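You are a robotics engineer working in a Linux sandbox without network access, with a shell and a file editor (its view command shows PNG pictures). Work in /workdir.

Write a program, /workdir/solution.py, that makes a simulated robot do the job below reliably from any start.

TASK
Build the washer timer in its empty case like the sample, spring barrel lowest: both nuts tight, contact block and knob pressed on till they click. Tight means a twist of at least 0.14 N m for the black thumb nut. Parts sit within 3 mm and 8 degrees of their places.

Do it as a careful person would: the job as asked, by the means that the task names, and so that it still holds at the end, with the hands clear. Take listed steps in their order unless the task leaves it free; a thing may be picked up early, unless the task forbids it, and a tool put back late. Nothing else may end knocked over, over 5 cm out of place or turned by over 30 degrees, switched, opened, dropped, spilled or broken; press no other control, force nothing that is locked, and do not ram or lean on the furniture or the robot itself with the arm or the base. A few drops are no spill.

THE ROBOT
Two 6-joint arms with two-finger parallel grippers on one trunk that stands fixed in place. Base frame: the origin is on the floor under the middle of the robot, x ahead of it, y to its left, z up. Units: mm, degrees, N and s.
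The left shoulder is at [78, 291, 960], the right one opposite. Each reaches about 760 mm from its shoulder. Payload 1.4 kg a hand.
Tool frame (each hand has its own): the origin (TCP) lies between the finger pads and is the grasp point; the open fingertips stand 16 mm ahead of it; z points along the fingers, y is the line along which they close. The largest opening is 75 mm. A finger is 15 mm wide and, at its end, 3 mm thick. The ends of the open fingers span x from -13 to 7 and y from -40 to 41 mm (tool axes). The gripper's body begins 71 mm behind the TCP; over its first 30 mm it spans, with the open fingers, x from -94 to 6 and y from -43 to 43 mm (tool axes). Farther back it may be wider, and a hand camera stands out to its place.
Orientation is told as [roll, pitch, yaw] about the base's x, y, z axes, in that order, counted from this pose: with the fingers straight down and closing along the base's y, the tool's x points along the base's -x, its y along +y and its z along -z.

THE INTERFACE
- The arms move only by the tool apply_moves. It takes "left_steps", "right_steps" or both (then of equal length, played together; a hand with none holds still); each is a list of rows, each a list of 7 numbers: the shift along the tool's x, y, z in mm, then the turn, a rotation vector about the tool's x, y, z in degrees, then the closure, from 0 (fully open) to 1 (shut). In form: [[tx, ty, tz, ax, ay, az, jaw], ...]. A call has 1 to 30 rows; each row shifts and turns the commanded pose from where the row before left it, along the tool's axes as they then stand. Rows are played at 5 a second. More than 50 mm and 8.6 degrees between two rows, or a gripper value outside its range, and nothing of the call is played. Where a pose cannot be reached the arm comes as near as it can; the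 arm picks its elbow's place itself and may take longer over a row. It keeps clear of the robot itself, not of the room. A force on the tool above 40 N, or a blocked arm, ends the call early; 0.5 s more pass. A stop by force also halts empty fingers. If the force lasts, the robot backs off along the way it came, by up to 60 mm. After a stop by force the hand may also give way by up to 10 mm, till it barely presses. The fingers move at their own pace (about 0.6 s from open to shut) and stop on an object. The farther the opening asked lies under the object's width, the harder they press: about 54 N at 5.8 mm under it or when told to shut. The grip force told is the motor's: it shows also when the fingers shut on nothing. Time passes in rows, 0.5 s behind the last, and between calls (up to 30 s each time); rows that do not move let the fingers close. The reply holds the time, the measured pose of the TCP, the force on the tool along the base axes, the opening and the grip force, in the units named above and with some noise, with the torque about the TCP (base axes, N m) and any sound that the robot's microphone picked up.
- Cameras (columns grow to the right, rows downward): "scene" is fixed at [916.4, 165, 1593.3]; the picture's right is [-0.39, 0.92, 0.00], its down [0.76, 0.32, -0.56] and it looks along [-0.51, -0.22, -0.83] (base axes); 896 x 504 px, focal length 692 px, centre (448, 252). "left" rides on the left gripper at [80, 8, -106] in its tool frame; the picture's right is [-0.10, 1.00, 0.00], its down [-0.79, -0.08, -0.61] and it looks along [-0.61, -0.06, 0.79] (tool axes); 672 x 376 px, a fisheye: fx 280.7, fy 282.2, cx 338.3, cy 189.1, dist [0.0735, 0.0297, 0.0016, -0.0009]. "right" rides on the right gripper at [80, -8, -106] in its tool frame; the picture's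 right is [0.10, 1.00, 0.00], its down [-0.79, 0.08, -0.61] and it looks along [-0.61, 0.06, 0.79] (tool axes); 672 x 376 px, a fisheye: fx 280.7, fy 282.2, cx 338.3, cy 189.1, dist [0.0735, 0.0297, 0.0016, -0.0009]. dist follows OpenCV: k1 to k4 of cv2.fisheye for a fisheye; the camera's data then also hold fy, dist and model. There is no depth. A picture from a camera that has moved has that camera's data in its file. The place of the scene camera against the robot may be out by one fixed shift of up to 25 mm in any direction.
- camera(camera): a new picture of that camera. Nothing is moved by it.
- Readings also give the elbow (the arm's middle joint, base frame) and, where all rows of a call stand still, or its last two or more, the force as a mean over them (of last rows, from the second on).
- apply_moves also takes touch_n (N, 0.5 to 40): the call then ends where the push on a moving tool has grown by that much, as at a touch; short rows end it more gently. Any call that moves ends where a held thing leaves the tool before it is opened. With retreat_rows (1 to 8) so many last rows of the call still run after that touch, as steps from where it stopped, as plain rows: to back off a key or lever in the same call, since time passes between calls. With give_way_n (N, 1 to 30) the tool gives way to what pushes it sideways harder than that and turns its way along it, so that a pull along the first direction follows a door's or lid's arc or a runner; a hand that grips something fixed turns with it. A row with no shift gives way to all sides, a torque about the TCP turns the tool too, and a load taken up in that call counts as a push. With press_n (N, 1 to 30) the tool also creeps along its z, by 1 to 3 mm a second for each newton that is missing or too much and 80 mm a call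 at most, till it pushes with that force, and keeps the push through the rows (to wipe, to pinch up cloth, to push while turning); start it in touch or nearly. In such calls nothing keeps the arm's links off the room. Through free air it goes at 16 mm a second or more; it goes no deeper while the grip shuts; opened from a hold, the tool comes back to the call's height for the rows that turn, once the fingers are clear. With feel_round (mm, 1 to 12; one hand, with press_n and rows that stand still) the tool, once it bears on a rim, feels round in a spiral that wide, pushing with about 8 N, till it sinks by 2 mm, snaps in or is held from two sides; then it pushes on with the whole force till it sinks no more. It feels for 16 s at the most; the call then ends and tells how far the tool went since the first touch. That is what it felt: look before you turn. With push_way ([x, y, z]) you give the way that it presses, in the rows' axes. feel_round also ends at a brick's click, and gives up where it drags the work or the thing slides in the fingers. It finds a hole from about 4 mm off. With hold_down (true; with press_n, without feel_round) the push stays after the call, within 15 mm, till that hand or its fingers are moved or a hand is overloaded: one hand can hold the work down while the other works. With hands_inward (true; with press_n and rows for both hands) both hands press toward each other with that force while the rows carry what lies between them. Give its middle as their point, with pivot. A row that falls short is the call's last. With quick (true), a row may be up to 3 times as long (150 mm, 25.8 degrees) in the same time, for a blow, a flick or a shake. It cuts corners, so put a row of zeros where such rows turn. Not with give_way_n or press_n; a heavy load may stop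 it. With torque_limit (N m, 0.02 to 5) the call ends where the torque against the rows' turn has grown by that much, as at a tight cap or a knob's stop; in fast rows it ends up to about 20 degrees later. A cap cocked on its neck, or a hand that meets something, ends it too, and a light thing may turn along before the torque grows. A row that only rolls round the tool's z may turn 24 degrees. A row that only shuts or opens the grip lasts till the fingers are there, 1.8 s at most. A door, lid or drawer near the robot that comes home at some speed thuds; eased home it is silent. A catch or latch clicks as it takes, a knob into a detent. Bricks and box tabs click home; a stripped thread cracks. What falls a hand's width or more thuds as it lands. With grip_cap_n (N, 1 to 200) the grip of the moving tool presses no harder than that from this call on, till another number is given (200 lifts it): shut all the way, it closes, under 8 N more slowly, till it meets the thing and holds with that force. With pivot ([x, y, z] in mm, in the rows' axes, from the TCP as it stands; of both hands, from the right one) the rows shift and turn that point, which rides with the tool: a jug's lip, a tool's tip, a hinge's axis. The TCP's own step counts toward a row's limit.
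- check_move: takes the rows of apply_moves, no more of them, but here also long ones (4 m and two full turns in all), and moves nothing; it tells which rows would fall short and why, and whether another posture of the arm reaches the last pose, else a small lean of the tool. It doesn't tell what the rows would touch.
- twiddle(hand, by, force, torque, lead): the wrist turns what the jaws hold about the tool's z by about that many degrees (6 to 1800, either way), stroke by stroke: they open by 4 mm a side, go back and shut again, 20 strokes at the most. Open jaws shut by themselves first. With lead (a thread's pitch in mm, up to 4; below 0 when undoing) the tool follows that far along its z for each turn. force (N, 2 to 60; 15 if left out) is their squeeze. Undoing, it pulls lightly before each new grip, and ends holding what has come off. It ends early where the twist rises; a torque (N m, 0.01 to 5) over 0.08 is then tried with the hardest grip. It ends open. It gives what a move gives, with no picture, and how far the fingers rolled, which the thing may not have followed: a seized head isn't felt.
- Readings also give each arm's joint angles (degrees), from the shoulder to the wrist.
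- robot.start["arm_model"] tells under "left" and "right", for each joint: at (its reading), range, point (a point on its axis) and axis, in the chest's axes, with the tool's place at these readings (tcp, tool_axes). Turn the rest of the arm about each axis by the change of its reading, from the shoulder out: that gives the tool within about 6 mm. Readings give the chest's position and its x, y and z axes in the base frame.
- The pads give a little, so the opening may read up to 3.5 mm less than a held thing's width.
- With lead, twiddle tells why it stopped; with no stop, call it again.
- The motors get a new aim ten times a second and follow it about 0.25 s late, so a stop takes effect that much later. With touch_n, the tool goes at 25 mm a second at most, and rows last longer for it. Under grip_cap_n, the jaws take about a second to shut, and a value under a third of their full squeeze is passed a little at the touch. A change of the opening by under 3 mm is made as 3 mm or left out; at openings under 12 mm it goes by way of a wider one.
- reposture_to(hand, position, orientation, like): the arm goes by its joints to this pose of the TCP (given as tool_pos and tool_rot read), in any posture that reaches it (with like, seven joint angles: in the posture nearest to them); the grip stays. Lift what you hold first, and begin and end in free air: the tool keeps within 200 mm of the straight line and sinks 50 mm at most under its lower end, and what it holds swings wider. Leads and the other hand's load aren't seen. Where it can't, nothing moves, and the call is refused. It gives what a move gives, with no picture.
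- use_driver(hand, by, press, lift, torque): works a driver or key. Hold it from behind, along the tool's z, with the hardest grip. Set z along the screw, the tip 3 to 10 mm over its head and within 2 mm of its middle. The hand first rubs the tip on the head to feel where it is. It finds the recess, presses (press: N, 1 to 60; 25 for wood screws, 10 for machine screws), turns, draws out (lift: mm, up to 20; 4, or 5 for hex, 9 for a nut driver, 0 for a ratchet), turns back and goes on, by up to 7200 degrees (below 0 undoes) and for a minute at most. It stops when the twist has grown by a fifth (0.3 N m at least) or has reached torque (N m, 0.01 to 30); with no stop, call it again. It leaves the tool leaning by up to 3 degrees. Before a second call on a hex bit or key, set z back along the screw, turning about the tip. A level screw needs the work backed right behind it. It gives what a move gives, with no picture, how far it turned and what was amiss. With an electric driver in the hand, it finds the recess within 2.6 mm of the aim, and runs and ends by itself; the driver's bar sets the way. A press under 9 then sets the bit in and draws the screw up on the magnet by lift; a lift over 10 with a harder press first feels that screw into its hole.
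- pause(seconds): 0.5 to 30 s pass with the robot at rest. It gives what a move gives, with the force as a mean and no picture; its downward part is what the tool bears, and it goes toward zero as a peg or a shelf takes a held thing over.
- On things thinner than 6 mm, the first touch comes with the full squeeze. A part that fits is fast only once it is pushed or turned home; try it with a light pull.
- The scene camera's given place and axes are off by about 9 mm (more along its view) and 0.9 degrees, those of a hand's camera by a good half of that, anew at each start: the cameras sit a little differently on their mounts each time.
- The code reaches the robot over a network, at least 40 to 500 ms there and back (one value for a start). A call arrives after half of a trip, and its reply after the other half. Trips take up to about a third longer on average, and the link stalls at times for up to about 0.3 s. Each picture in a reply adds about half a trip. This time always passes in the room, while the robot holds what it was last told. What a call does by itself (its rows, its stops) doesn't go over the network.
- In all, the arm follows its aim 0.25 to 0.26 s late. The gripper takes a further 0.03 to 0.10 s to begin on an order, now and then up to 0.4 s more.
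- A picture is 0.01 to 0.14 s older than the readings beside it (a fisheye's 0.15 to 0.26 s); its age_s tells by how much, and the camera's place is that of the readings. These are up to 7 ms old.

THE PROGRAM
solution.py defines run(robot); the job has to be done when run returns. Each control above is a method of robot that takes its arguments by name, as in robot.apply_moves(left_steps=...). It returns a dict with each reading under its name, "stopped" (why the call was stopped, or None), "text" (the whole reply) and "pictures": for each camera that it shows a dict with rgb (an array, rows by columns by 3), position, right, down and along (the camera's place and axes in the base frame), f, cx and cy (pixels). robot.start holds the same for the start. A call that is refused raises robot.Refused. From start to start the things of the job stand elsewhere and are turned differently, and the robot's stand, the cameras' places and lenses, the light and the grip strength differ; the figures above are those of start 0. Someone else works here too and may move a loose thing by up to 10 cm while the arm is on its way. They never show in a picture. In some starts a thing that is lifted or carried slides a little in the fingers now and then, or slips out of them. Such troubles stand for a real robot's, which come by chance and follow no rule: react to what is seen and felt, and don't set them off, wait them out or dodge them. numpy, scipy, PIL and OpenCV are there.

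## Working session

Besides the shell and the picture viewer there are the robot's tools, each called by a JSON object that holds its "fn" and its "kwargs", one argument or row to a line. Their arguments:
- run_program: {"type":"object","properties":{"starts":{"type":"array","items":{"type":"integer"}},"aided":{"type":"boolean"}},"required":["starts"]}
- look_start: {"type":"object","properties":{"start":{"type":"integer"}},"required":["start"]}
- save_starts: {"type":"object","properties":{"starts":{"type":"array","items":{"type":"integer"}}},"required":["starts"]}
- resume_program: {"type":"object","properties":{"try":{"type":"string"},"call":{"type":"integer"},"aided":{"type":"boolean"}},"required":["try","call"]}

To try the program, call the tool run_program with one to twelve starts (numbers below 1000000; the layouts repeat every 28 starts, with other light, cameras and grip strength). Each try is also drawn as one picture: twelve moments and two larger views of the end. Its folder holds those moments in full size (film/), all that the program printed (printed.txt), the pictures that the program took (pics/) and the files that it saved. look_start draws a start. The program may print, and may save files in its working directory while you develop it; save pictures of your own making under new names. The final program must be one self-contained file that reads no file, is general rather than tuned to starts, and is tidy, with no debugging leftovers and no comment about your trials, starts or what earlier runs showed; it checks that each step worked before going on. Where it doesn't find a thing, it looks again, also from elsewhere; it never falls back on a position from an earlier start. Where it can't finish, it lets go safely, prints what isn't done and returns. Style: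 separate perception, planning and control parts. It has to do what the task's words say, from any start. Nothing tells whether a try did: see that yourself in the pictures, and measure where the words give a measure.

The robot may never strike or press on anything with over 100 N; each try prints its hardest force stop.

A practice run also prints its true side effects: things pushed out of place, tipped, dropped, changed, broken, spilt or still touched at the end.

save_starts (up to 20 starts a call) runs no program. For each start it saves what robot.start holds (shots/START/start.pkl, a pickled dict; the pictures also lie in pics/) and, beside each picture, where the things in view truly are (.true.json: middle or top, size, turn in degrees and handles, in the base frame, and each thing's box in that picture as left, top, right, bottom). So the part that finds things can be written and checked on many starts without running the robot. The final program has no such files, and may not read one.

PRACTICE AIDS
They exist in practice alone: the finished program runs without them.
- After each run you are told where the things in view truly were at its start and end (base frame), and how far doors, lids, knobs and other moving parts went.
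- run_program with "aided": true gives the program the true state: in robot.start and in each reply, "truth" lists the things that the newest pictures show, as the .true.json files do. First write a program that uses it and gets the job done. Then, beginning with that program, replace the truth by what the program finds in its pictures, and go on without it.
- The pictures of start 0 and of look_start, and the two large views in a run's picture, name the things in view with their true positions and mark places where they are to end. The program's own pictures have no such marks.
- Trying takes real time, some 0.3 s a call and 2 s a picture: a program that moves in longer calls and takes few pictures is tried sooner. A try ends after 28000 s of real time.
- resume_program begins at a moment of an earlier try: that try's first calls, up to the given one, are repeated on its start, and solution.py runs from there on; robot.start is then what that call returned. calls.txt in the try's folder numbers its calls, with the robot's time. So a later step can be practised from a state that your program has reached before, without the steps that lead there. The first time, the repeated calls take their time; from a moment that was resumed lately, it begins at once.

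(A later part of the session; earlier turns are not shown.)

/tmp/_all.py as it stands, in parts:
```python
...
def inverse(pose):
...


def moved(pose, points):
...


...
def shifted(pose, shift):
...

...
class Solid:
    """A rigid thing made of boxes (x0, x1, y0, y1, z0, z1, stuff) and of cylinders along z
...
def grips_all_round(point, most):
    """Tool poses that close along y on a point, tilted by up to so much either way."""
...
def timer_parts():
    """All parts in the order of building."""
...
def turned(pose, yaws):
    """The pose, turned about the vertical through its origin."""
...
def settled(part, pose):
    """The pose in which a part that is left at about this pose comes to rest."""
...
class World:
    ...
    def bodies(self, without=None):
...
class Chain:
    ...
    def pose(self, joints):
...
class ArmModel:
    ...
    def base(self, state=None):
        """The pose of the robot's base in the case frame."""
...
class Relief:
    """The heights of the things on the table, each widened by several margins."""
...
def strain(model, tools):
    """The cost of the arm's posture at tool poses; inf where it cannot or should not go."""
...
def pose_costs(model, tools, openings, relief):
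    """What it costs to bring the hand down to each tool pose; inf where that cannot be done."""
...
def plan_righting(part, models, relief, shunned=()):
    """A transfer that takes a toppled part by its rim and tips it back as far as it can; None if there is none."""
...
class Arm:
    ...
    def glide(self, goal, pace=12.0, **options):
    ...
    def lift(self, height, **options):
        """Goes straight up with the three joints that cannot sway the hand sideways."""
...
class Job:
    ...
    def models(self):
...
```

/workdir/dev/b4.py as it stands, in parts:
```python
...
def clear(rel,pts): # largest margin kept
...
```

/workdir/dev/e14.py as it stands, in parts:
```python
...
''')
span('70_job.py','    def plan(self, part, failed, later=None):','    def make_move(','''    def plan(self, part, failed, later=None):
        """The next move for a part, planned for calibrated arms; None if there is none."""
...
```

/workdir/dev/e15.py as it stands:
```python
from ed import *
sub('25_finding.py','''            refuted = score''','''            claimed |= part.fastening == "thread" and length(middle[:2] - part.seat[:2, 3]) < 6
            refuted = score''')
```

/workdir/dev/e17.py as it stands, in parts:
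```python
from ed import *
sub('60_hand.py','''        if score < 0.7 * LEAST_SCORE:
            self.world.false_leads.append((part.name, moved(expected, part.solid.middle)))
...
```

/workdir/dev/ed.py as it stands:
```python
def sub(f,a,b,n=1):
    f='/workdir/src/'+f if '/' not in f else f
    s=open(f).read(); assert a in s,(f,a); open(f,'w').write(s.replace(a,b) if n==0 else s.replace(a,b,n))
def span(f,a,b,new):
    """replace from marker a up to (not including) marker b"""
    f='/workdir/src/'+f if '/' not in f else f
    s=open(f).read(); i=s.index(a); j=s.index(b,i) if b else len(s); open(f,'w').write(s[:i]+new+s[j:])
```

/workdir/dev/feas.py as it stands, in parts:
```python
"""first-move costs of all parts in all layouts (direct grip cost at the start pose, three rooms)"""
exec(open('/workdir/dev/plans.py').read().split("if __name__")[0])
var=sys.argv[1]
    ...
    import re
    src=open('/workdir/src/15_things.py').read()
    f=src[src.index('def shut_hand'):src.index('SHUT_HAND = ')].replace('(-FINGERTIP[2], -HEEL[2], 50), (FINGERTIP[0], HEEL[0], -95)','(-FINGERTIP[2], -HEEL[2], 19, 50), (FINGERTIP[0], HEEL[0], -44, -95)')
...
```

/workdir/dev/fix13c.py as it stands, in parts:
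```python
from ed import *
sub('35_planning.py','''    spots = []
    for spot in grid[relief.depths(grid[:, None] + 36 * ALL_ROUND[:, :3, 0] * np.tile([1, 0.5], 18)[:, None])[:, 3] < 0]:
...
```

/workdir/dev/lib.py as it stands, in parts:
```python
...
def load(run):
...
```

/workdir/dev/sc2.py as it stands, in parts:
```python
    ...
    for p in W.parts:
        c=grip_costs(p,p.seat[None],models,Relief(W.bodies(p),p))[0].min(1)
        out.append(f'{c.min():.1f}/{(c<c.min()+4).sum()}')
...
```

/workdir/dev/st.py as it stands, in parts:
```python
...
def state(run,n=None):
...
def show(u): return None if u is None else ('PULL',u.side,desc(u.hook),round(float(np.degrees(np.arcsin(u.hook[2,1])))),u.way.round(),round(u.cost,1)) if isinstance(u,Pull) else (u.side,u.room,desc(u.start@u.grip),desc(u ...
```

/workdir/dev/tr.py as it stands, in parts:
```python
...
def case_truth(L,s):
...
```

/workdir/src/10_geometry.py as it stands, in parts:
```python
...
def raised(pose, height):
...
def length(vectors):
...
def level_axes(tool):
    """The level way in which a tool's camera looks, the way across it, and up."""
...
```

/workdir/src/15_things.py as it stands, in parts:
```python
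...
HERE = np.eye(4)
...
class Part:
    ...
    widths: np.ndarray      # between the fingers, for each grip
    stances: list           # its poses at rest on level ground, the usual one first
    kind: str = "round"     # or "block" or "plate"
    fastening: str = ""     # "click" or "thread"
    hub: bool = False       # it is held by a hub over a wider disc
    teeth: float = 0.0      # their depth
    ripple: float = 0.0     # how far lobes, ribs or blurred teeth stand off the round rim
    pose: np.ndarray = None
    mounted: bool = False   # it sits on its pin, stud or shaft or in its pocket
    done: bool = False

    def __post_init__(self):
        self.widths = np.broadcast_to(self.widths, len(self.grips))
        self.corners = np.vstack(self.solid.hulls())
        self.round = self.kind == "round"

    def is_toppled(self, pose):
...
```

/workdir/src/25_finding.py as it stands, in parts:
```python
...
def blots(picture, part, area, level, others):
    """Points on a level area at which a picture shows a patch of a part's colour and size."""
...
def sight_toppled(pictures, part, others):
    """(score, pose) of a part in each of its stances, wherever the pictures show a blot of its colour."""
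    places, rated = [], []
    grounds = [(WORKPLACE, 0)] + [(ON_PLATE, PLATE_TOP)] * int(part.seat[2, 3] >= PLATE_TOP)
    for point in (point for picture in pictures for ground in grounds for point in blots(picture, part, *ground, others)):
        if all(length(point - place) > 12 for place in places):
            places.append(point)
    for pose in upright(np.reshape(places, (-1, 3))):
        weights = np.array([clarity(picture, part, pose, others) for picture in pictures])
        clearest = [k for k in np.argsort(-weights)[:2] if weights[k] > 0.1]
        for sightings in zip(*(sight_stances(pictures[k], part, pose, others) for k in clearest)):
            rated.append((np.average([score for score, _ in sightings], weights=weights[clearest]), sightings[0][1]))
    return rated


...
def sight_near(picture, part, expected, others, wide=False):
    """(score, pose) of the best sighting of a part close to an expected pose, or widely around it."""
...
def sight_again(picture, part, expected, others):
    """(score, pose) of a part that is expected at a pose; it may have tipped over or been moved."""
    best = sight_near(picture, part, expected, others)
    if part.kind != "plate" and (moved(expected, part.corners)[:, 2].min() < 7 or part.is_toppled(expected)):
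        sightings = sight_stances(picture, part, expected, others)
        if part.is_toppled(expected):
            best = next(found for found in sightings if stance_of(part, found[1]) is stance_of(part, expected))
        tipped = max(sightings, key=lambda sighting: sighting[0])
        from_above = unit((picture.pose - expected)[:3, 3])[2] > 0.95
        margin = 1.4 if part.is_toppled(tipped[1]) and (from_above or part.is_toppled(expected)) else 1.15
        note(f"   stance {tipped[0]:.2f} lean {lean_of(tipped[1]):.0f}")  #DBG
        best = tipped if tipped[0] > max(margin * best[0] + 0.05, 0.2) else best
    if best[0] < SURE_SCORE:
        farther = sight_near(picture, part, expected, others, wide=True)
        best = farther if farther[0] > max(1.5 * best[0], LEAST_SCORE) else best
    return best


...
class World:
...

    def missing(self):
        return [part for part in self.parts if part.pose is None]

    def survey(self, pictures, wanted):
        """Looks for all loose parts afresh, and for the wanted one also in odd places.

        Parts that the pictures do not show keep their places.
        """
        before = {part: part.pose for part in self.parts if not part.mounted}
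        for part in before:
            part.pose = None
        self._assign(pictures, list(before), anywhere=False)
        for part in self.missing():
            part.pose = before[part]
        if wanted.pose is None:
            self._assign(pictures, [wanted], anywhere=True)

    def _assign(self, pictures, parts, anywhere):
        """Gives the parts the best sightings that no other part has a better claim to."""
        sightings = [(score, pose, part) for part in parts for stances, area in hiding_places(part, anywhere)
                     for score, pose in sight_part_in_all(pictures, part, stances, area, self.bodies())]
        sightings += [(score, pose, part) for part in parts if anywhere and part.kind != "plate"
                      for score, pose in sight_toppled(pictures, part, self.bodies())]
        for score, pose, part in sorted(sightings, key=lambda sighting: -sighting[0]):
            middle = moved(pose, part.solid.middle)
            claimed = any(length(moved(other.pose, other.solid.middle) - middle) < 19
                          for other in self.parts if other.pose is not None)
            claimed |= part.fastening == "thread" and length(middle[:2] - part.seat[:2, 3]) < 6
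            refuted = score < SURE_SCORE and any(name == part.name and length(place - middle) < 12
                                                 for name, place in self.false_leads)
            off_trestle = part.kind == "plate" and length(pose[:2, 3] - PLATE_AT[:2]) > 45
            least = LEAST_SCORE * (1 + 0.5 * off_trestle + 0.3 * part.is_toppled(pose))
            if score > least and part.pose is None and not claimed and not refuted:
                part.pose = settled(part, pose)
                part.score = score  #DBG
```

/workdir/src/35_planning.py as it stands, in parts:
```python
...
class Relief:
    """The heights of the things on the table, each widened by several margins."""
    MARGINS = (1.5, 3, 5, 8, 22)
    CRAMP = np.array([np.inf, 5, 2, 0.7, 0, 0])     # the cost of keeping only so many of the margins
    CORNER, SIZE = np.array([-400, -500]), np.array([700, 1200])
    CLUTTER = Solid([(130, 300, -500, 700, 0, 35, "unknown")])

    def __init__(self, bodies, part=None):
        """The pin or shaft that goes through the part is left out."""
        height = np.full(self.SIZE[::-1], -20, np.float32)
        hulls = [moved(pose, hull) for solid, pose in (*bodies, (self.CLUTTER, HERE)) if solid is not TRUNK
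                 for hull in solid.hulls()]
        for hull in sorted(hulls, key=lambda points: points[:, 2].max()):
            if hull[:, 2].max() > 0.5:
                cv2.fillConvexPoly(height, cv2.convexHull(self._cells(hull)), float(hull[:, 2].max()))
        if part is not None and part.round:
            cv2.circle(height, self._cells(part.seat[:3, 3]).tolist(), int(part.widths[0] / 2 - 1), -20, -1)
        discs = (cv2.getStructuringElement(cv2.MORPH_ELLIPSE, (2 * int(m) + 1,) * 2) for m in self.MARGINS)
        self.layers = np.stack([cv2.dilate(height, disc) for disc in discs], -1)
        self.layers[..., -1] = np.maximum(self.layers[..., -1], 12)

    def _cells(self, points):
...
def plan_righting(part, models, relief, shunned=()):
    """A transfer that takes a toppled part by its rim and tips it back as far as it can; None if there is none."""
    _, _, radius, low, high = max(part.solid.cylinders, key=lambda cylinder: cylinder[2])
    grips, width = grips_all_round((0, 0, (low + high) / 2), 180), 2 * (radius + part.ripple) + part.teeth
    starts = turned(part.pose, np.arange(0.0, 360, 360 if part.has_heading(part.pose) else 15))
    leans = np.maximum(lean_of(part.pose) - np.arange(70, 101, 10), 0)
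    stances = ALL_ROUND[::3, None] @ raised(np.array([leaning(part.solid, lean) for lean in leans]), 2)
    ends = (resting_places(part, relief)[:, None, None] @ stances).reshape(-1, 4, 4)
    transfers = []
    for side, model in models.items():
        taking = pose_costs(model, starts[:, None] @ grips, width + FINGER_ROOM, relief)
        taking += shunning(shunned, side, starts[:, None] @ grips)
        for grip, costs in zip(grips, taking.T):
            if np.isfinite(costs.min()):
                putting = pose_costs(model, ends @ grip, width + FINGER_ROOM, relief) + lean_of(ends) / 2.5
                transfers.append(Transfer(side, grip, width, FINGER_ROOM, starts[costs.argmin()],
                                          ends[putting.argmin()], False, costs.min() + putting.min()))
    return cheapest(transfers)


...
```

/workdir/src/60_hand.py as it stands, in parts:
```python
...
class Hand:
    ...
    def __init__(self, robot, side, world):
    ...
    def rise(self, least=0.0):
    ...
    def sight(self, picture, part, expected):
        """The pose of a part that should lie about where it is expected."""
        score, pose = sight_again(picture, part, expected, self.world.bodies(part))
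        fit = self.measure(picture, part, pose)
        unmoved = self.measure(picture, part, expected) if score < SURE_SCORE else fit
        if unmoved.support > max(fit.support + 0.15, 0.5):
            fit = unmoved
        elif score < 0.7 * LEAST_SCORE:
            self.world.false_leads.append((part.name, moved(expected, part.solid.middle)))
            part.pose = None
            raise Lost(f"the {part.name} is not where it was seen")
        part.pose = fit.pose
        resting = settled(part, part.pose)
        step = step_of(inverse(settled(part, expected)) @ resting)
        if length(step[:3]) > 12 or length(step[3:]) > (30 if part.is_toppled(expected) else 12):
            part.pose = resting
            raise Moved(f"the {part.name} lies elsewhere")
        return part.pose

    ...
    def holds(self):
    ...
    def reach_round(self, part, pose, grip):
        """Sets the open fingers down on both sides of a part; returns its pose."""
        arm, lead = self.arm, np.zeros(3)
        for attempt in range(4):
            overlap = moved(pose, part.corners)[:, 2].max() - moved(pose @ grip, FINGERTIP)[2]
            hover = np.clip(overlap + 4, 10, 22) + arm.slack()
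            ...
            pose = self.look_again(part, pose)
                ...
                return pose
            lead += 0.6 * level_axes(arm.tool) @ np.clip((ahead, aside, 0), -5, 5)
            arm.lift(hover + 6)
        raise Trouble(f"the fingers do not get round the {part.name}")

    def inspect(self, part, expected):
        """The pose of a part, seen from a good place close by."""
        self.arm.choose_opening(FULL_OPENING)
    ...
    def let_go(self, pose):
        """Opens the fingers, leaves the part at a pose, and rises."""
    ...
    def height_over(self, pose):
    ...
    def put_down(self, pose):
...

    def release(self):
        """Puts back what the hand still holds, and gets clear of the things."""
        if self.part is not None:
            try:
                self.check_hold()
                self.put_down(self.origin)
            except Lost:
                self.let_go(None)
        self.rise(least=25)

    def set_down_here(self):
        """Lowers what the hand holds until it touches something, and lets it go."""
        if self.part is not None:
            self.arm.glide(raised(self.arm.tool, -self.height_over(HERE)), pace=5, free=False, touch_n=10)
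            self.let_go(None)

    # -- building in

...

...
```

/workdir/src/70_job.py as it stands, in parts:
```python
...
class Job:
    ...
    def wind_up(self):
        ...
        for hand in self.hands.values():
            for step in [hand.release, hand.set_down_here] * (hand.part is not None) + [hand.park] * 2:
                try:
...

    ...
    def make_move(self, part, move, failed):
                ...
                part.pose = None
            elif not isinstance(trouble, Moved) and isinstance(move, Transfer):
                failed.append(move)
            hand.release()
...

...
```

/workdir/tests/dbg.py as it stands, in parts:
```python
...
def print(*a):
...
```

```bash
cd /workdir/dev && cp -r ../src ../bak/src_m2 2>/dev/null; sed 's/Relief(W.bodies(p),p)/Relief(W.bodies(p))/' sc2.py > sc3.py; (time python sc2.py > /tmp/sc2.txt) 2>&1 | grep real & python sc3.py > /tmp/sc3.txt; wait; paste -d'\n' /tmp/sc2.txt /tmp/sc3.txt
```

```text
real	0m26.738s
0 0.7/14 3.8/5 1.6/10 2.4/10 0.5/15 0.5/15 0.3/8 0.3/49 0.9/7 0.3/20 0.8/14
0 0.7/14 3.8/5 1.6/10 2.4/10 0.5/15 0.5/15 0.3/8 0.3/49 0.9/7 0.3/20 0.8/14
1 0.3/22 3.2/6 1.5/15 2.2/14 0.3/23 0.3/25 0.3/9 0.0/55 0.8/12 0.0/31 0.3/19
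1 0.3/22 3.2/6 1.5/15 2.2/14 0.3/23 0.3/25 0.3/9 0.0/55 0.8/12 0.0/31 0.3/19
2 0.0/24 3.3/8 0.8/16 0.9/11 0.0/24 0.0/25 0.5/28 0.0/72 0.5/14 0.0/24 0.0/22
2 0.0/24 3.3/8 0.8/16 0.9/11 0.0/24 0.0/25 0.5/28 0.0/72 0.5/14 0.0/24 0.0/22
4 0.1/20 3.3/6 1.3/11 2.5/7 0.1/19 0.1/20 0.5/24 0.0/57 1.1/8 0.0/24 0.2/12
4 0.1/19 3.3/6 1.3/11 2.5/7 0.1/18 0.1/20 0.5/24 0.0/57 1.1/8 0.0/24 0.2/12
5 0.5/11 3.7/4 2.7/9 2.9/5 0.5/11 0.5/10 1.2/4 0.3/44 1.8/4 0.3/18 0.6/8
5 0.5/10 3.7/4 2.7/9 2.9/5 0.5/10 0.5/10 1.2/4 0.3/44 1.8/4 0.3/18 0.6/8
6 0.3/17 3.2/5 1.9/13 2.8/10 0.3/16 0.3/18 0.5/7 0.1/51 1.4/10 0.1/24 0.5/13
6 0.3/17 3.2/5 1.9/13 2.8/10 0.3/16 0.3/18 0.5/7 0.1/51 1.4/10 0.1/24 0.5/13
7 0.0/28 3.2/8 0.8/19 0.8/19 0.0/29 0.0/29 0.0/35 0.0/69 0.5/15 0.0/31 0.0/25
7 0.0/28 3.2/8 0.8/19 0.8/19 0.0/29 0.0/29 0.0/35 0.0/69 0.5/15 0.0/31 0.0/25
8 0.0/22 2.0/12 0.8/11 0.8/19 0.0/22 0.0/25 0.3/8 0.0/208 0.0/20 0.0/27 0.0/25
8 0.0/22 2.0/12 0.8/11 0.8/19 0.0/22 0.0/25 0.3/8 0.0/208 0.0/20 0.0/27 0.0/25
9 0.0/26 3.2/7 1.0/17 1.2/15 0.0/26 0.0/26 0.1/29 0.0/64 0.8/13 0.0/27 0.1/20
9 0.0/25 3.2/7 1.0/17 1.2/15 0.0/25 0.0/26 0.1/29 0.0/64 0.8/13 0.0/27 0.1/20
10 0.2/24 3.7/8 1.1/12 1.5/15 0.1/24 0.1/25 0.3/10 0.3/119 0.4/14 0.1/34 0.2/24
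10 0.2/24 3.7/8 1.1/12 1.5/15 0.1/24 0.1/25 0.3/10 0.3/119 0.4/14 0.1/34 0.2/24
11 0.0/38 3.2/16 0.8/26 0.7/26 0.0/39 0.0/41 0.0/39 0.0/179 0.1/29 0.0/42 0.0/33
11 0.0/38 3.2/16 0.8/26 0.7/26 0.0/39 0.0/41 0.0/39 0.0/179 0.1/29 0.0/42 0.0/33
15 0.0/29 2.0/10 0.8/26 0.8/18 0.0/30 0.0/32 0.4/20 0.0/149 0.0/26 0.0/37 0.0/31
15 0.0/29 2.0/10 0.8/26 0.8/18 0.0/30 0.0/32 0.4/20 0.0/149 0.0/26 0.0/37 0.0/31
20 0.4/19 4.3/4 1.5/8 2.4/10 0.3/19 0.3/20 0.3/9 0.7/81 0.6/7 0.1/23 0.3/20
20 0.4/19 4.3/4 1.5/8 2.4/10 0.3/19 0.3/20 0.3/9 0.7/81 0.6/7 0.1/23 0.3/20
21 0.0/20 2.0/12 0.7/8 0.8/20 0.0/20 0.0/21 0.7/4 0.0/200 0.0/21 0.0/21 0.0/21
21 0.0/20 2.0/12 0.7/8 0.8/20 0.0/20 0.0/21 0.7/4 0.0/200 0.0/21 0.0/21 0.0/21
```

```bash
cd /workdir && grep -n -v "cam \|deepen" runs/039_start193/notes.txt | tail -40 | cut -c1-200; ls runs/039_start193/ | grep state; cat runs/039_start193/printed.txt | tail -20
```

```text
172:175|426    fit 0.77/86 sink 0.3 [-0.1 0.4 0.0] [115.2 28.6 6.8] lean 179 ray -0.79
173:175|426 >> no hand can take the brass gear
175:177|429    sight 0.76 [-1.0 1.0 0.0]
176:177|429    stance 0.72 lean 180
177:177|429    fit 0.84/86 sink 0.3 [0.0 0.2 0.0] [115.3 28.7 6.8] lean 180 ray -0.79
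178:177|429 >> no hand can take the brass gear
180:179|433    sight 0.72 [-1.0 1.0 0.0]
181:179|433    stance 0.72 lean 180
182:179|433    fit 0.81/86 sink 0.3 [-0.3 0.3 0.0] [115.1 29.0 6.8] lean 179 ray -0.79
183:179|433 >> no hand can take the brass gear
185:181|437    sight 0.78 [0.0 0.0 0.0]
186:181|437    stance 0.76 lean 180
187:181|437    fit 0.86/88 sink 0.3 [0.0 0.5 0.0] [115.2 28.3 6.8] lean 179 ray -0.77
188:181|437 >> no hand can take the brass gear
190:183|441    sight 0.72 [-1.0 2.0 0.0]
191:183|441    stance 0.72 lean 180
192:183|441    fit 0.80/86 sink 0.3 [0.1 0.7 0.0] [115.3 29.0 6.8] lean 180 ray -0.79
193:183|441 >> no hand can take the brass gear
195:185|444    sight 0.71 [0.0 1.0 0.0]
196:185|444    stance 0.69 lean 180
197:185|444    fit 0.73/86 sink 0.3 [0.2 -0.0 0.0] [115.6 28.9 6.8] lean 179 ray -0.79
198:185|444 >> no hand can take the brass gear
200:187|448    sight 0.73 [-1.0 1.0 0.0]
201:187|448    stance 0.72 lean 180
202:187|448    fit 0.82/87 sink 0.3 [-0.5 0.7 0.0] [115.1 28.5 6.8] lean 179 ray -0.78
203:187|448 >> no hand can take the brass gear
205:189|452    sight 0.72 [0.0 1.0 0.0]
206:189|452    stance 0.71 lean 180
207:189|452    fit 0.81/86 sink 0.3 [-0.0 0.3 0.0] [115.1 28.7 6.8] lean 179 ray -0.78
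208:189|452 >> no hand can take the brass gear
210:191|456    sight 0.63 [0.0 1.0 0.0]
211:191|456    stance 0.63 lean 180
212:191|456    fit 0.73/86 sink 0.3 [-0.7 0.2 0.0] [115.5 28.8 6.8] lean 179 ray -0.80
213:191|456 >> no hand can take the brass gear
215:193|460    sight 0.84 [-1.0 1.0 0.0]
216:193|460    stance 0.82 lean 180
217:193|460    fit 0.86/88 sink 0.3 [-0.5 0.8 0.0] [115.0 28.6 6.8] lean 179 ray -0.77
218:193|460 >> no hand can take the brass gear
219:194|467 >> not done: brass gear, switch cam, contact block, top plate, thumb nut, thumb nut, knob
220:194|467 END pics 65
state_112.pkl
state_131.pkl
state_5.pkl
state_56.pkl
state_84.pkl
141 the left arm did not get where it was sent
169 no hand can take the brass gear
171 no hand can take the brass gear
173 no hand can take the brass gear
175 no hand can take the brass gear
177 no hand can take the brass gear
179 no hand can take the brass gear
181 no hand can take the brass gear
183 no hand can take the brass gear
185 no hand can take the brass gear
187 no hand can take the brass gear
189 no hand can take the brass gear
191 no hand can take the brass gear
193 no hand can take the brass gear
194 not done: brass gear, switch cam, contact block, top plate, thumb nut, thumb nut, knob
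```

```bash
cd /workdir && grep -v "cam \|deepen" runs/039_start193/notes.txt | sed -n '/== brass/,/no hand/p' | head -40 | cut -c1-220; cd dev; cat > t1.py <<'E'
exec(open('/workdir/dev/st.py').read())
job=state('039_start193'); W=job.world; p=W.parts[4]; models=job.models()
print(W.base.round(2)); 
for q in W.parts: print(q.name,None if q.pose is None else q.pose[:3,3].round(),q.mounted)
p.pose=settled(p,shifted(p.stances[-1],(115,29,-3)))
print(p.pose.round(1))
print('in base',moved(inverse(W.base),p.pose[:3,3]))
rel=Relief(W.bodies(p))
_, _, radius, low, high = max(p.solid.cylinders, key=lambda c: c[2])
grips, width = grips_all_round((0, 0, (low + high) / 2), 180), 2 * (radius + p.ripple) + p.teeth
starts = turned(p.pose, np.arange(0.0, 360, 15))
for side,m in models.items():
    t=starts[:,None]@grips
    c=pose_costs(m,t,width+12,rel)
    print(side,np.isfinite(c).sum(),c.min(), np.isfinite(strain(m,t.reshape(-1,4,4))).sum())
Relief.CLUTTER=Solid([(190, 300, -500, 700, 0, 35, "unknown")])
rel=Relief(W.bodies(p))
for side,m in models.items():
    t=starts[:,None]@grips
    c=pose_costs(m,t,width+12,rel)
    print(side,np.isfinite(c).sum(),c.min())
print(show(plan_righting(p,models,rel)))
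E
python t1.py
```

```text
131|302 == brass gear left 3 [18.0 174.0 0.0] 10/-70 [0.0 22.0 31.8] 10/-70 12.0
133|308    sight 0.77 [-1.0 0.0 0.0]
133|308    stance 0.80 lean 0
133|308    fit 0.91/142 sink 0.4 [0.7 -0.3 -0.0] [17.7 173.7 -0.0] lean 0 ray -0.84
135|311    fit 0.90/133 sink 0.3 [0.1 -0.6 -0.2] [17.7 173.5 0.0] lean 0 ray -0.75
137|314    fit 0.87/130 sink 0.3 [0.2 -0.6 0.0] [17.7 173.5 -0.0] lean 0 ray -0.72
137|314   at grip: ahead 0.2 aside 0.6 deep -0.4 open 27
139|318   shut 13.0 53.0
141|324   !! stopped in row 14 (left hand): the held thing left the tool; the commanded pose is now the measured one
141|324   short [-0.0 0.8 -1.8 0.8 -0.1 0.3]
141|324 >> the left arm did not get where it was sent
145|331   short [-0.1 -0.5 0.0 4.8 -0.1 0.0]
147|334   short [-0.1 0.6 0.0 5.9 0.0 -0.0]
165|370 survey brass[117.0 29.0 7.0]0.32 switc[-97.0 -9.0 0.0]0.63 conta[-62.0 410.0 3.0]0.46 top p[-107.0 -195.0 10.0]0.44 thumb[-72.0 68.0 0.0]0.51 thumb[60.0 285.0 0.0]0.49 knob[-123.0 181.0 0.0]0.57
169|414    sight 0.80 [-2.0 1.0 0.0]
169|414    stance 0.77 lean 180
169|414    fit 0.90/86 sink 0.3 [-0.9 0.7 0.0] [115.1 28.7 6.9] lean 179 ray -0.79
169|414 >> no hand can take the brass gear
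[[   0.71    0.71    0.   -390.67]
 [  -0.71    0.71    0.01  331.54]
 [   0.     -0.01    1.   -740.98]
 [   0.      0.      0.      1.  ]]
spring barrel [ 0. 22. 16.] True
white gear [  8. -36.  17.] True
yellow gear [ -5. -18.  22.] True
blue gear [15. -3. 28.] True
brass gear [ 18. 174.   0.] False
switch cam [-97.  -8.   0.] False
contact block [-63. 411.   3.] False
top plate [-107. -194.   10.] False
thumb nut [-71.  68.   0.] False
thumb nut [ 60. 285.   0.] False
knob [-122.  180.    0.] False
[[ -1.    0.    0.  115. ]
 [  0.    1.    0.   29. ]
 [ -0.    0.   -1.    6.8]
 [  0.    0.    0.    1. ]]
in base [574.32 139.67 746.39]
left 2 1.5934278754713698 458
right 0 inf 142
left 156 0.0335883589475652
right 0 inf
('left', 12.0, '45/-60', '-45/-30', array([-6.,  0.]), array([-85.75, 237.54]), np.float64(43.5))
```

```bash
cd /workdir && ls runs/039_start193/film | tail -3; sed -n 1,119p src/15_things.py
```

```text
09_311s.png
10_407s.png
11_467s.png
# ======================================================================================
# What the things and the hand look like
# ======================================================================================

COLOURS = {
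    "unknown": (np.nan,) * 3, "steel": (np.nan,) * 3, "wood": (.68, .52, .35), "tray": (.30, .30, .31),
    "mat": (.40, .50, .40), "white": (.85, .85, .83), "yellow": (.80, .62, .12), "blue": (.20, .32, .62),
    "brass": (.85, .62, .18), "red": (.70, .22, .20), "black": (.17, .17, .17), "cream": (.80, .78, .68),
    "brown": (.58, .36, .27), "grey": (.58, .58, .58), "clear": (.60, .63, .62), "bore": (.04, .04, .04),
}
STUFFS = list(COLOURS)
PALETTE = np.array(list(COLOURS.values()))

FLOOR = 15.0
POST_TOP = 52.7
PLATE_TOP = 56.7
STUD_TOP = 66.0
SHAFT_TOP = 67.7
POSTS = ((0.0, -60.0), (0.0, 60.0))
SHAFT = (0.0, 22.0)
POCKET = (-35.0, 22.0)
PINS = {"white": (8.07, -36.5, 16.9), "yellow": (-5.47, -17.5, 21.9), "blue": (15.3, -3.0, 26.9)}
PIN_LENGTH = 15.6


def walls(x, y, half_x, half_y, thick, low, high):
    return [(x - half_x, x - half_x + thick, y - half_y, y + half_y, low, high, "tray"),
            (x + half_x - thick, x + half_x, y - half_y, y + half_y, low, high, "tray"),
            (x - half_x, x + half_x, y - half_y, y - half_y + thick, low, high, "tray"),
            (x - half_x, x + half_x, y + half_y - thick, y + half_y, low, high, "tray")]


def housing(x, y):
    boxes = [(x - 55.5, x + 55.5, y - 79.1, y + 79.1, 0, 12, "wood"),
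             (x - 47.85, x + 47.85, y - 68.9, y + 68.9, 12, FLOOR, "tray")]
    return boxes + walls(x, y, 47.85, 68.9, 2.6, 12, 19.6)


def case_solid():
    cylinders = [(*SHAFT, 3, FLOOR, SHAFT_TOP, "steel")]
    cylinders += [(x, y, 3.1, 12, 12.8, "steel") for x in (-50, 50) for y in (-74, 74)]
    for x, y in POSTS:
        cylinders += [(x, y, 5, FLOOR, POST_TOP, "tray"), (x, y, 2, POST_TOP, STUD_TOP, "steel")]
    for x, y, seat in PINS.values():
        cylinders += [(x, y, 3.9, FLOOR, seat, "tray"), (x, y, 1.2, seat, seat + PIN_LENGTH, "steel")]
    return Solid(housing(0, 0) + walls(*POCKET, 9, 17, 2.7, FLOOR, 20.8), cylinders)


HERE = np.eye(4)
CASE = case_solid()
SAMPLE_AT = (8.0, -197.6)
MAT_EDGES = np.array([(-166.7, 75.5), (-295.2, 289.7)])
TABLE = -3.0
BENCH = Solid([(*MAT_EDGES.ravel(), TABLE, 0, "mat")] + housing(*SAMPLE_AT))
SIGN = Solid([(54, 64, -238, -158, 64, 95, "unknown"), (56, 66, -202, -194, 0, 95, "unknown")])
PLATE_AT = (-106.1, -194.7, 10.0)
TRESTLE = Solid([(-24, 24, y - 3.5, y + 3.5, -10, 0, "wood") for y in (-40, 40)])
TRUNK = Solid([(-60, 180, -445, 445, 800, 850, "unknown")])     # in the robot's base frame; it may overhang the mat


def ground_at(points):
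    """The height of the mat or the table under points."""
    inside = (points[..., :2] > MAT_EDGES[:, 0]) & (points[..., :2] < MAT_EDGES[:, 1])
    return np.where(inside.all(-1), 0, TABLE)


# The rim of a finger's pad (x, z), from its tip backwards, and the finger's thickness along z.
PAD_RIM = np.array([(4.2, 15.6), (3.1, 15.2), (-0.1, 15), (-2.9, 14.4), (-7, 11), (-9.25, 9.5), (-12.3, 5.3),
                    (-16.1, 1.1), (-19.45, -2.9), (-22.8, -7), (-26.6, -10.6), (-30.5, -14.2)])
FINGER_BACK = 6.5
FINGER_THICKNESS = np.array([(13.6, 3.2), (9.8, 3.84), (5.3, 4.6), (0.6, 5.3), (-3, 6.1), (-6.8, 6.8),
                             (-10.8, 7.4), (-17.8, 9.9), (-24, 12.6), (-30.4, 14.9), (-35.2, 17.5),
                             (-53, 24.6)])
FINGERTIP = np.array([4.5, 0, 15.7])    # the lowest point of a leaning finger
HEEL = np.array([-13, 0, 13.5])         # the same if it leans back; it touches things beyond the rim that shows
CAMERA_AT = np.array([80.0, 0, -106])
FULL_OPENING = 75.0


def finger_lines(opening, side):
    """The far rim of a finger's pad and the near outer edge of the finger, in the tool frame."""
    rim = np.c_[PAD_RIM[:, 0], np.full(len(PAD_RIM), side * opening / 2), PAD_RIM[:, 1]]
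    z, thickness = FINGER_THICKNESS.T
    return rim, np.c_[np.full(len(z), FINGER_BACK), side * (opening / 2 + thickness), z]


def shut_hand():
    """Points over the fingers and, with some room to spare, over the gripper, its camera and the wrist.

    A fourth column tells to which side a point moves as the fingers open.
    """
    points = []
    for z in (FINGERTIP[2], HEEL[2], *np.arange(11, -30, -3), *np.arange(-32, -72, -6)):
        front = np.interp(-z, (-FINGERTIP[2], -HEEL[2], 50), (FINGERTIP[0], HEEL[0], -95))
        back = FINGER_BACK if z < 14 else FINGERTIP[0] + FINGERTIP[2] - z
        thickness = np.interp(-z, -FINGER_THICKNESS[:, 0], FINGER_THICKNESS[:, 1])
        for x in np.linspace(front, back, int(min(2 + (back - front) / 4, 9))):
            points += [(x, side * out, z, side) for side in (-1, 1) for out in (0, thickness)]
    points += [(x, y, -68, 0) for x in np.linspace(-98, 10, 9) for y in np.linspace(-48, 48, 7)]
    ball = unit(np.array([(x, y, z) for x in (0, 1, 2) for y in (-2, -1, 0, 1, 2) for z in (-2, -1, 1, 2)]))
    for centre, radius in ((CAMERA_AT, 24), ((20, 0, -130), 35), ((-44, 0, -190), 55)):
        points += [(*point, 0) for point in centre + radius * ball]
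    return np.array(points)


SHUT_HAND = shut_hand()


def hand_points(opening):
    return SHUT_HAND[:, :3] + np.asarray(opening)[..., None, None] * SHUT_HAND[:, 3:] * (0, 0.5, 0)


# ======================================================================================
# The parts and the ways to hold them
# ======================================================================================

@dataclass(eq=False)
class Part:
    """A part of the timer. Its frame lies in the middle of its underside as it is built in."""
```

View /workdir/runs/039_start193/film/11_467s.png

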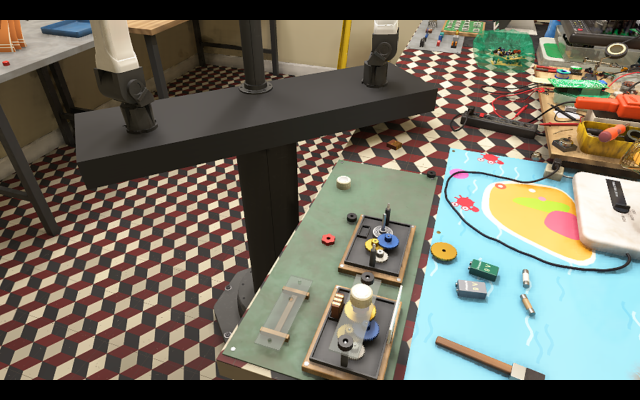

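```bash
cd /workdir/dev && cat > t2.py <<'E'
exec(open('/workdir/dev/lib.py').read()); exec(open('/workdir/tests/rec.py').read())
exec(open('/workdir/dev/tr.py').read().split("if __name__")[0])
import json,glob
names=set(p.name for p in timer_parts())
for s in range(28):
    S=case_truth(None,s); seen={}
    for f in glob.glob(f'/workdir/shots/{s}/pics/*.true.json'):
        d=json.load(open(f)); d=d if isinstance(d,list) else d.get('things',d)
        for x in d:
            if 'centre' in x: seen[x['name']]=(moved(S,np.array(x['centre'],float)).round(),x.get('size'))
    print(s,[(k,v[0].tolist(),v[1]) for k,v in seen.items() if v[0][0]>90 or v[0][0]<-190])
E
python t2.py | cut -c1-300
```

```text
0 [('soldering gun plug', [126.0, 616.0, 35.0], [24.0, 16.0, 22.0]), ('fan cord', [230.0, 204.0, 4.0], None), ('power strip switch', [158.0, 611.0, 27.0], None), ('soldering gun cord', [187.0, 620.0, 20.0], None)]
1 [('fan cord', [230.0, 204.0, 4.0], None), ('fan plug', [329.0, 385.0, 31.0], [24.0, 16.0, 22.0]), ('soldering gun plug', [126.0, 616.0, 35.0], [24.0, 16.0, 22.0]), ('power strip switch', [157.0, 610.0, 27.0], None), ('socket block', [329.0, 385.0, 9.0], [38.0, 38.0, 22.0])]
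2 [('fan cord', [230.0, 204.0, 4.0], None), ('block battery', [166.0, 11.0, 6.0], [26.0, 48.0, 17.0])]
3 [('fan cord', [233.0, 205.0, 4.0], None)]
4 [('fan cord', [230.0, 203.0, 4.0], None), ('block battery', [166.0, 10.0, 6.0], [26.0, 48.0, 17.0])]
5 [('soldering gun plug', [126.0, 616.0, 35.0], [24.0, 16.0, 22.0]), ('power strip switch', [158.0, 611.0, 27.0], None), ('fan cord', [230.0, 204.0, 4.0], None), ('soldering gun cord', [187.0, 620.0, 20.0], None), ('power strip', [204.0, 604.0, 10.0], [48.0, 200.0, 27.0])]
6 [('fan cord', [231.0, 203.0, 4.0], None), ('soldering gun plug', [126.0, 616.0, 35.0], [24.0, 16.0, 22.0]), ('power strip switch', [157.0, 610.0, 27.0], None), ('fan plug', [329.0, 385.0, 31.0], [24.0, 16.0, 22.0]), ('soldering gun cord', [187.0, 618.0, 20.0], None)]
7 [('fan cord', [230.0, 204.0, 4.0], None), ('block battery', [166.0, -50.0, 6.0], [26.0, 48.0, 17.0])]
8 [('block battery', [167.0, 10.0, 6.0], [26.0, 48.0, 17.0]), ('fan cord', [231.0, 203.0, 4.0], None), ('dusting brush', [197.0, -178.0, 3.0], [148.0, 26.0, 11.0])]
9 [('fan cord', [233.0, 202.0, 4.0], None), ('block battery', [168.0, 9.0, 6.0], [26.0, 48.0, 17.0]), ('soldering gun plug', [129.0, 614.0, 35.0], [24.0, 16.0, 22.0])]
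10 [('soldering gun plug', [126.0, 616.0, 35.0], [24.0, 16.0, 22.0]), ('power strip switch', [158.0, 611.0, 27.0], None), ('soldering gun cord', [186.0, 619.0, 20.0], None), ('power strip', [204.0, 604.0, 10.0], [48.0, 200.0, 27.0]), ('red analogue probe', [339.0, 574.0, 46.0], [114.0, 8.0, 8.0])]
11 [('fan cord', [230.0, 203.0, 4.0], None), ('block battery', [166.0, 10.0, 6.0], [26.0, 48.0, 17.0])]
12 [('soldering gun plug', [126.0, 616.0, 35.0], [24.0, 16.0, 22.0]), ('power strip switch', [157.0, 610.0, 27.0], None), ('soldering gun cord', [186.0, 619.0, 20.0], None), ('power strip', [205.0, 603.0, 10.0], [48.0, 200.0, 27.0]), ('steel wire', [354.0, 540.0, 44.0], [49.0, 54.0, 6.0])]
13 [('fan cord', [230.0, 204.0, 4.0], None), ('soldering gun plug', [126.0, 616.0, 35.0], [24.0, 16.0, 22.0]), ('power strip switch', [158.0, 611.0, 27.0], None)]
14 []
15 [('soldering gun plug', [126.0, 615.0, 35.0], [24.0, 16.0, 22.0])]
16 [('fan cord', [230.0, 204.0, 4.0], None), ('block battery', [167.0, 10.0, 6.0], [26.0, 48.0, 17.0])]
17 [('soldering gun plug', [126.0, 615.0, 35.0], [24.0, 16.0, 22.0]), ('block battery', [167.0, 10.0, 6.0], [26.0, 48.0, 17.0]), ('power strip switch', [158.0, 610.0, 27.0], None)]
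18 [('fan cord', [230.0, 203.0, 4.0], None), ('block battery', [167.0, -50.0, 6.0], [26.0, 48.0, 17.0]), ('fan plug', [329.0, 385.0, 31.0], [24.0, 16.0, 22.0]), ('cartridge fuse', [256.0, 10.0, 3.0], [38.0, 10.0, 10.0])]
19 [('soldering gun plug', [126.0, 615.0, 35.0], [24.0, 16.0, 22.0]), ('block battery', [167.0, 10.0, 6.0], [26.0, 48.0, 17.0])]
20 [('soldering gun plug', [126.0, 616.0, 35.0], [24.0, 16.0, 22.0]), ('power strip switch', [157.0, 610.0, 27.0], None), ('fan cord', [230.0, 203.0, 4.0], None), ('soldering gun cord', [186.0, 619.0, 20.0], None)]
21 [('soldering gun plug', [126.0, 616.0, 35.0], [24.0, 16.0, 22.0]), ('power strip switch', [158.0, 610.0, 27.0], None), ('soldering gun cord', [187.0, 619.0, 20.0], None), ('power strip', [205.0, 603.0, 10.0], [48.0, 200.0, 27.0]), ('block battery', [167.0, 10.0, 6.0], [26.0, 48.0, 17.0])]
22 [('fan cord', [230.0, 203.0, 4.0], None), ('soldering gun plug', [126.0, 616.0, 35.0], [24.0, 16.0, 22.0]), ('power strip switch', [157.0, 610.0, 27.0], None), ('soldering gun cord', [186.0, 619.0, 20.0], None)]
23 [('block battery', [167.0, -50.0, 6.0], [26.0, 48.0, 17.0]), ('fan cord', [231.0, 203.0, 4.0], None)]
24 [('block battery', [167.0, -50.0, 6.0], [26.0, 48.0, 17.0]), ('fan cord', [231.0, 203.0, 4.0], None), ('cartridge fuse', [256.0, -51.0, 3.0], [38.0, 10.0, 10.0])]
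25 [('fan cord', [230.0, 204.0, 4.0], None), ('block battery', [166.0, 11.0, 6.0], [26.0, 48.0, 17.0])]
26 [('block battery', [164.0, -50.0, 6.0], [26.0, 48.0, 17.0]), ('soldering gun plug', [124.0, 615.0, 35.0], [24.0, 16.0, 22.0]), ('cartridge fuse', [254.0, 10.0, 3.0], [38.0, 10.0, 10.0]), ('fan cord', [229.0, 203.0, 4.0], None)]
27 [('fan cord', [230.0, 203.0, 4.0], None), ('soldering gun plug', [126.0, 616.0, 35.0], [24.0, 16.0, 22.0]), ('block battery', [165.0, 10.0, 6.0], [26.0, 48.0, 17.0]), ('power strip switch', [157.0, 610.0, 27.0], None)]
```

```bash
cd /workdir/dev && cat > e1.py <<'E'
from ed import *
import re
# Relief without leave-out
sub('35_planning.py','''    def __init__(self, bodies, part=None):
        """The pin or shaft that goes through the part is left out."""
''','''    def __init__(self, bodies):
''')
sub('35_planning.py','''        if part is not None and part.round:
            cv2.circle(height, self._cells(part.seat[:3, 3]).tolist(), int(part.widths[0] / 2 - 1), -20, -1)
''','')
sub('35_planning.py','CLUTTER = Solid([(130, 300, -500, 700, 0, 35, "unknown")])','CLUTTER = Solid([(148, 200, -500, 700, 0, 20, "unknown"), (200, 300, -500, 700, 0, 40, "unknown")])')
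sub('35_planning.py','np.arange(70, 101, 10), 0)','np.array([0, 70, 80, 90, 100]), 0)')
for f in ('60_hand.py','70_job.py'):
    s=open('/workdir/src/'+f).read()
    s=re.sub(r'Relief\((self\.world\.bodies(?:_before)?\(\w+\)), \w+\)',r'Relief(\1)',s)
    open('/workdir/src/'+f,'w').write(s)
for f in ('sc2.py','feas.py','plans.py'):
    s=open(f).read(); s=re.sub(r'Relief\((W\.bodies(?:_before)?\(\w+\)),\w+\)',r'Relief(\1)',s); open(f,'w').write(s)
# reach_round gives up
sub('60_hand.py','''        arm, lead = self.arm, np.zeros(3)
        for attempt in range(4):
''','''        arm, lead, off = self.arm, np.zeros(3), np.inf
        part.touched = True
        for attempt in range(4):
''')
sub('60_hand.py','''            lead += 0.6 * level_axes(arm.tool) @ np.clip((ahead, aside, 0), -5, 5)
            arm.lift(hover + 6)
''','''            lead += 0.6 * level_axes(arm.tool) @ np.clip((ahead, aside, 0), -5, 5)
            arm.lift(hover + 6)
            before, off = off, np.hypot(ahead, aside)
            if off > max(0.8 * before, 8):      # something is in the way
                break
''')
sub('15_things.py','''    mounted: bool = False ''','''    touched: bool = False   # the fingers have been at it, so that it may have tipped over
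    mounted: bool = False ''')
# survey and claims
sub('25_finding.py','''    def missing(self):''','''    def is_taken(self, part, pose):
        """Tells whether another part is known to be where this one would be at a pose."""
        return any(length(moved(other.pose, other.solid.middle) - moved(pose, part.solid.middle)) < 19
                   for other in self.parts if other is not part and other.pose is not None)

    def missing(self):''')
sub('25_finding.py','''        for part in self.missing():
            part.pose = before[part]
''','''        for part, pose in before.items():
            if part.pose is None and pose is not None and not self.is_taken(part, pose):
                part.pose = pose
''')
sub('25_finding.py','''    def missing(self):
        return [part for part in self.parts if part.pose is None]

''','')
sub('25_finding.py','''            claimed = any(length(moved(other.pose, other.solid.middle) - middle) < 19
                          for other in self.parts if other.pose is not None)
''','''            claimed = self.is_taken(part, pose)
''')
sub('25_finding.py','''    for point in (point for picture in pictures for ground in grounds for point in blots(picture, part, *ground, others)):
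''','''    points = [point for picture in pictures for ground in grounds for point in blots(picture, part, *ground, others)]
    for point in points:
''')
sub('25_finding.py','''    if part.kind != "plate" and (moved(expected, part.corners)[:, 2].min() < 7 or part.is_toppled(expected)):
''','''    may_have_tipped = moved(expected, part.corners)[:, 2].min() < 7 and (part.touched or not part.hub)
    if part.kind != "plate" and (may_have_tipped or part.is_toppled(expected)):
''')
sub('60_hand.py','''        score, pose = sight_again(picture, part, expected, self.world.bodies(part))
''','''        score, pose = sight_again(picture, part, expected, self.world.bodies(part))
        if self.world.is_taken(part, pose):
            score, pose = sight_near(picture, part, expected, self.world.bodies(part))
''')
# release
span('60_hand.py','    def release(self):','    # -- building in','''    def release(self):
        """Puts back what the hand still holds, or failing that sets it down where it is, and gets clear."""
        for step in [partial(self.put_down, self.origin)] * 2 + [self.touch_down]:
            try:
                if self.holds():
                    step()
            except Trouble as trouble:
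                print(trouble)
        if self.part is not None:
            self.let_go(None)
        self.rise(least=25)

    def touch_down(self):
        """Lowers what the hand holds until it touches something."""
        self.arm.glide(raised(self.arm.tool, -self.height_over(HERE)), pace=5, free=False, touch_n=10)

''')
sub('70_job.py','[hand.release, hand.set_down_here] * (hand.part is not None) + [hand.park] * 2','[hand.release] * (hand.part is not None) + [hand.park] * 2')
sub('70_job.py','''            elif not isinstance(trouble, Moved) and isinstance(move, Transfer):
''','''            elif isinstance(move, Transfer) and (part.is_toppled(move.start) or not isinstance(trouble, Moved)):
''')
E
python e1.py; cd ..; grep -n "missing\|set_down_here\|Relief(" src/*.py tests/dbg.py tests/topple.py | cut -c1-170; head -30 src/10_geometry.py; cat build.sh; grep -n "def shunning" -A5 src/35_planning.py
```

```text
src/35_planning.py:360:    to_base, relief, hand = inverse(model.base()), Relief(bodies), hand_points(FULL_OPENING)
src/60_hand.py:50:        relief, points = Relief(self.world.bodies(self.part)), self.outline()
src/60_hand.py:206:        cramp = Relief(self.world.bodies(part)).cramp(moved(tool, hand_points(openings)))
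src/60_hand.py:251:        grip, relief = inverse(expected) @ tool, Relief(self.world.bodies(part))
src/70_job.py:132:            move = plan_move(part, self.models(), Relief(self.world.bodies(part)), failed, later)
src/70_job.py:175:            move = self.plan(neighbour, failed, Relief(self.world.bodies(neighbour)))
src/70_job.py:186:        later = Relief(self.world.bodies_before(part))
src/70_job.py:193:        strokes = plan_strokes(nut, self.models(), Relief(self.world.bodies(nut)))
tests/topple.py:25:        move=topple_plan(part,self.models(),Relief(self.world.bodies(part),part),leans,grips,width)
"""Builds the washer timer in its empty case.

Lengths are in mm, angles in degrees. Poses are 4x4 matrices in the case frame: its origin lies on
the mat under the middle of the empty case, x points away from the contact block's side, y from the
sample to the empty case, z up.
"""
import re
from dataclasses import dataclass, field

import cv2
import numpy as np
from scipy.spatial.transform import Rotation


# ======================================================================================
# Geometry
# ======================================================================================

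UP = np.array([0.0, 0.0, 1.0])


def turn(vector):
    """Rotation matrices of rotation vectors."""
    vector = np.asarray(vector, float)
    flat = Rotation.from_rotvec(np.radians(vector.reshape(-1, 3))).as_matrix()
    return flat.reshape(vector.shape[:-1] + (3, 3))


def rotvec(axes):
    """Rotation vectors of rotation matrices."""
#!/bin/bash
# ./build.sh final | ./build.sh dev ["ONLY list"] [resume state path]
cd /workdir
if [ "$1" = final ]; then cat src/[0-9]*.py | grep -v '#DBG$' > solution.py
else cat src/[0-9]*.py tests/dbg.py > solution.py; echo "ONLY=[$2]; RESUME='$3'" >> solution.py; fi
python3 -c "import ast;ast.parse(open('solution.py').read())"; wc -l solution.py
170:def shunning(shunned, side, tools):
171-    """What it adds to the cost of tool poses that transfers have gone wrong near them."""
172-    failed = [place @ move.grip for move in shunned if move.side == side for place in (move.start, move.end)]
173-    return sum(2 * np.exp(-(length(step_of(inverse(tool) @ tools)) / 25) ** 2) for tool in failed)
174-
175-
```

```bash
cd /workdir/dev && cat > e2.py <<'E'
from ed import *
span('60_hand.py','    def release(self):','    # -- building in','''    def release(self):
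        """Puts back what the hand still holds, or failing that sets it down where it is, and gets clear."""
        for _ in range(2):
            try:
                if self.holds():
                    self.put_down(self.origin)
            except Trouble as trouble:
                print(trouble)
        if self.holds():
            self.arm.glide(raised(self.arm.tool, -self.height_over(HERE)), pace=5, free=False, touch_n=10)
        if self.part is not None:
            self.let_go(None)
        self.rise(least=25)

''')
sub('/workdir/tests/topple.py','Relief(self.world.bodies(part),part)','Relief(self.world.bodies(part))')
E
python e2.py; cat g8.py; cat lib.py | head -30; ls -la /tmp/g7.pkl
```

```text
exec(open('/workdir/dev/lib.py').read())
D=pickle.load(open('/tmp/g7.pkl','rb')); ims=[]; seen=collections.Counter() if 'collections' in dir() else __import__('collections').Counter()
for o in D:
    if o['tilt']>25:
        key=(o['run'],o['k'],round(o['tilt']/30)); seen[key]+=1
        if seen[key]>2: continue
        pic=picture_of({**o['pic'],'enc':o['pic']['rgb']}); pic.pose=o['shot']['pose']; c=pic.pixels(o['centre'])
        ims.append(label(draw(pic,(),2,(*(c-45),*(c+45))),f"{o['run'][:3]}/{o['run'][9:]}/{o['n']} {o['tilt']}"))
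sheet(ims[:48],8)
"""dev: load the source parts as one namespace"""
import glob,sys,pickle,json,os,time
_src=''.join(open(f).read() for f in sorted(glob.glob('/workdir/src/[0-9]*.py')))+'\ndef note(*a): print(*a)\n'
open('/tmp/_all.py','w').write(_src)
exec(compile(_src,'/tmp/_all.py','exec'))
np.set_printoptions(suppress=True,precision=2,linewidth=200)
def start_of(s): return pickle.load(open(f'/workdir/shots/{s}/start.pkl','rb'))
def rpy2R(r): return Rotation.from_euler('xyz',r,degrees=True).as_matrix()@FINGERS_DOWN
def read_pose(r,h): return frame(rpy2R(r[h+'_tool_rot']),r[h+'_tool_pos'])
def draw(pic,pts=(),scale=2,box=None,im=None,col=(255,0,0),g=0.8,r=14):
    H,W=pic.image.shape[:2]; box=np.array(box if box is not None else (0,0,W,H)).astype(int)
    if im is None:
        M=np.array([[scale,0,(0.5-box[0])*scale-.5],[0,scale,(0.5-box[1])*scale-.5]],float)
        im=cv2.warpAffine((255*pic.image**g).astype(np.uint8),M,(int((box[2]-box[0])*scale),int((box[3]-box[1])*scale)),flags=cv2.INTER_CUBIC)
    for u in pts:
        q=(u-box[:2]+.5)*scale-.5
        if np.abs(q).max()<5000: cv2.circle(im,(int(round(q[0]*16)),int(round(q[1]*16))),r,col,-1,cv2.LINE_AA,4)
    return im
def sheet(ims,cols,path='/workdir/v/a.png'):
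    h=max(i.shape[0] for i in ims); w=max(i.shape[1] for i in ims); n=-(-len(ims)//cols)
    out=np.zeros((n*h,cols*w,3),np.uint8)
    for k,i in enumerate(ims): out[k//cols*h:k//cols*h+i.shape[0],k%cols*w:k%cols*w+i.shape[1]]=i
    cv2.imwrite(path,out[...,::-1])
def label(im,t): cv2.putText(im,str(t),(3,13),cv2.FONT_HERSHEY_SIMPLEX,.45,(255,0,255),1,cv2.LINE_AA); return im
def load(run):
    L=pickle.load(open(f'/workdir/runs/{run}/log.pkl','rb'))
    for n,kw,r,ps in L['log']:
        for p in ps.values(): p['enc']=p['rgb']
    return L
def picture_of(p): return Picture({**p,'rgb':cv2.imdecode(p['enc'],1)})
-rw-r--r-- 1 agent agent 93339003 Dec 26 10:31 /tmp/g7.pkl
```

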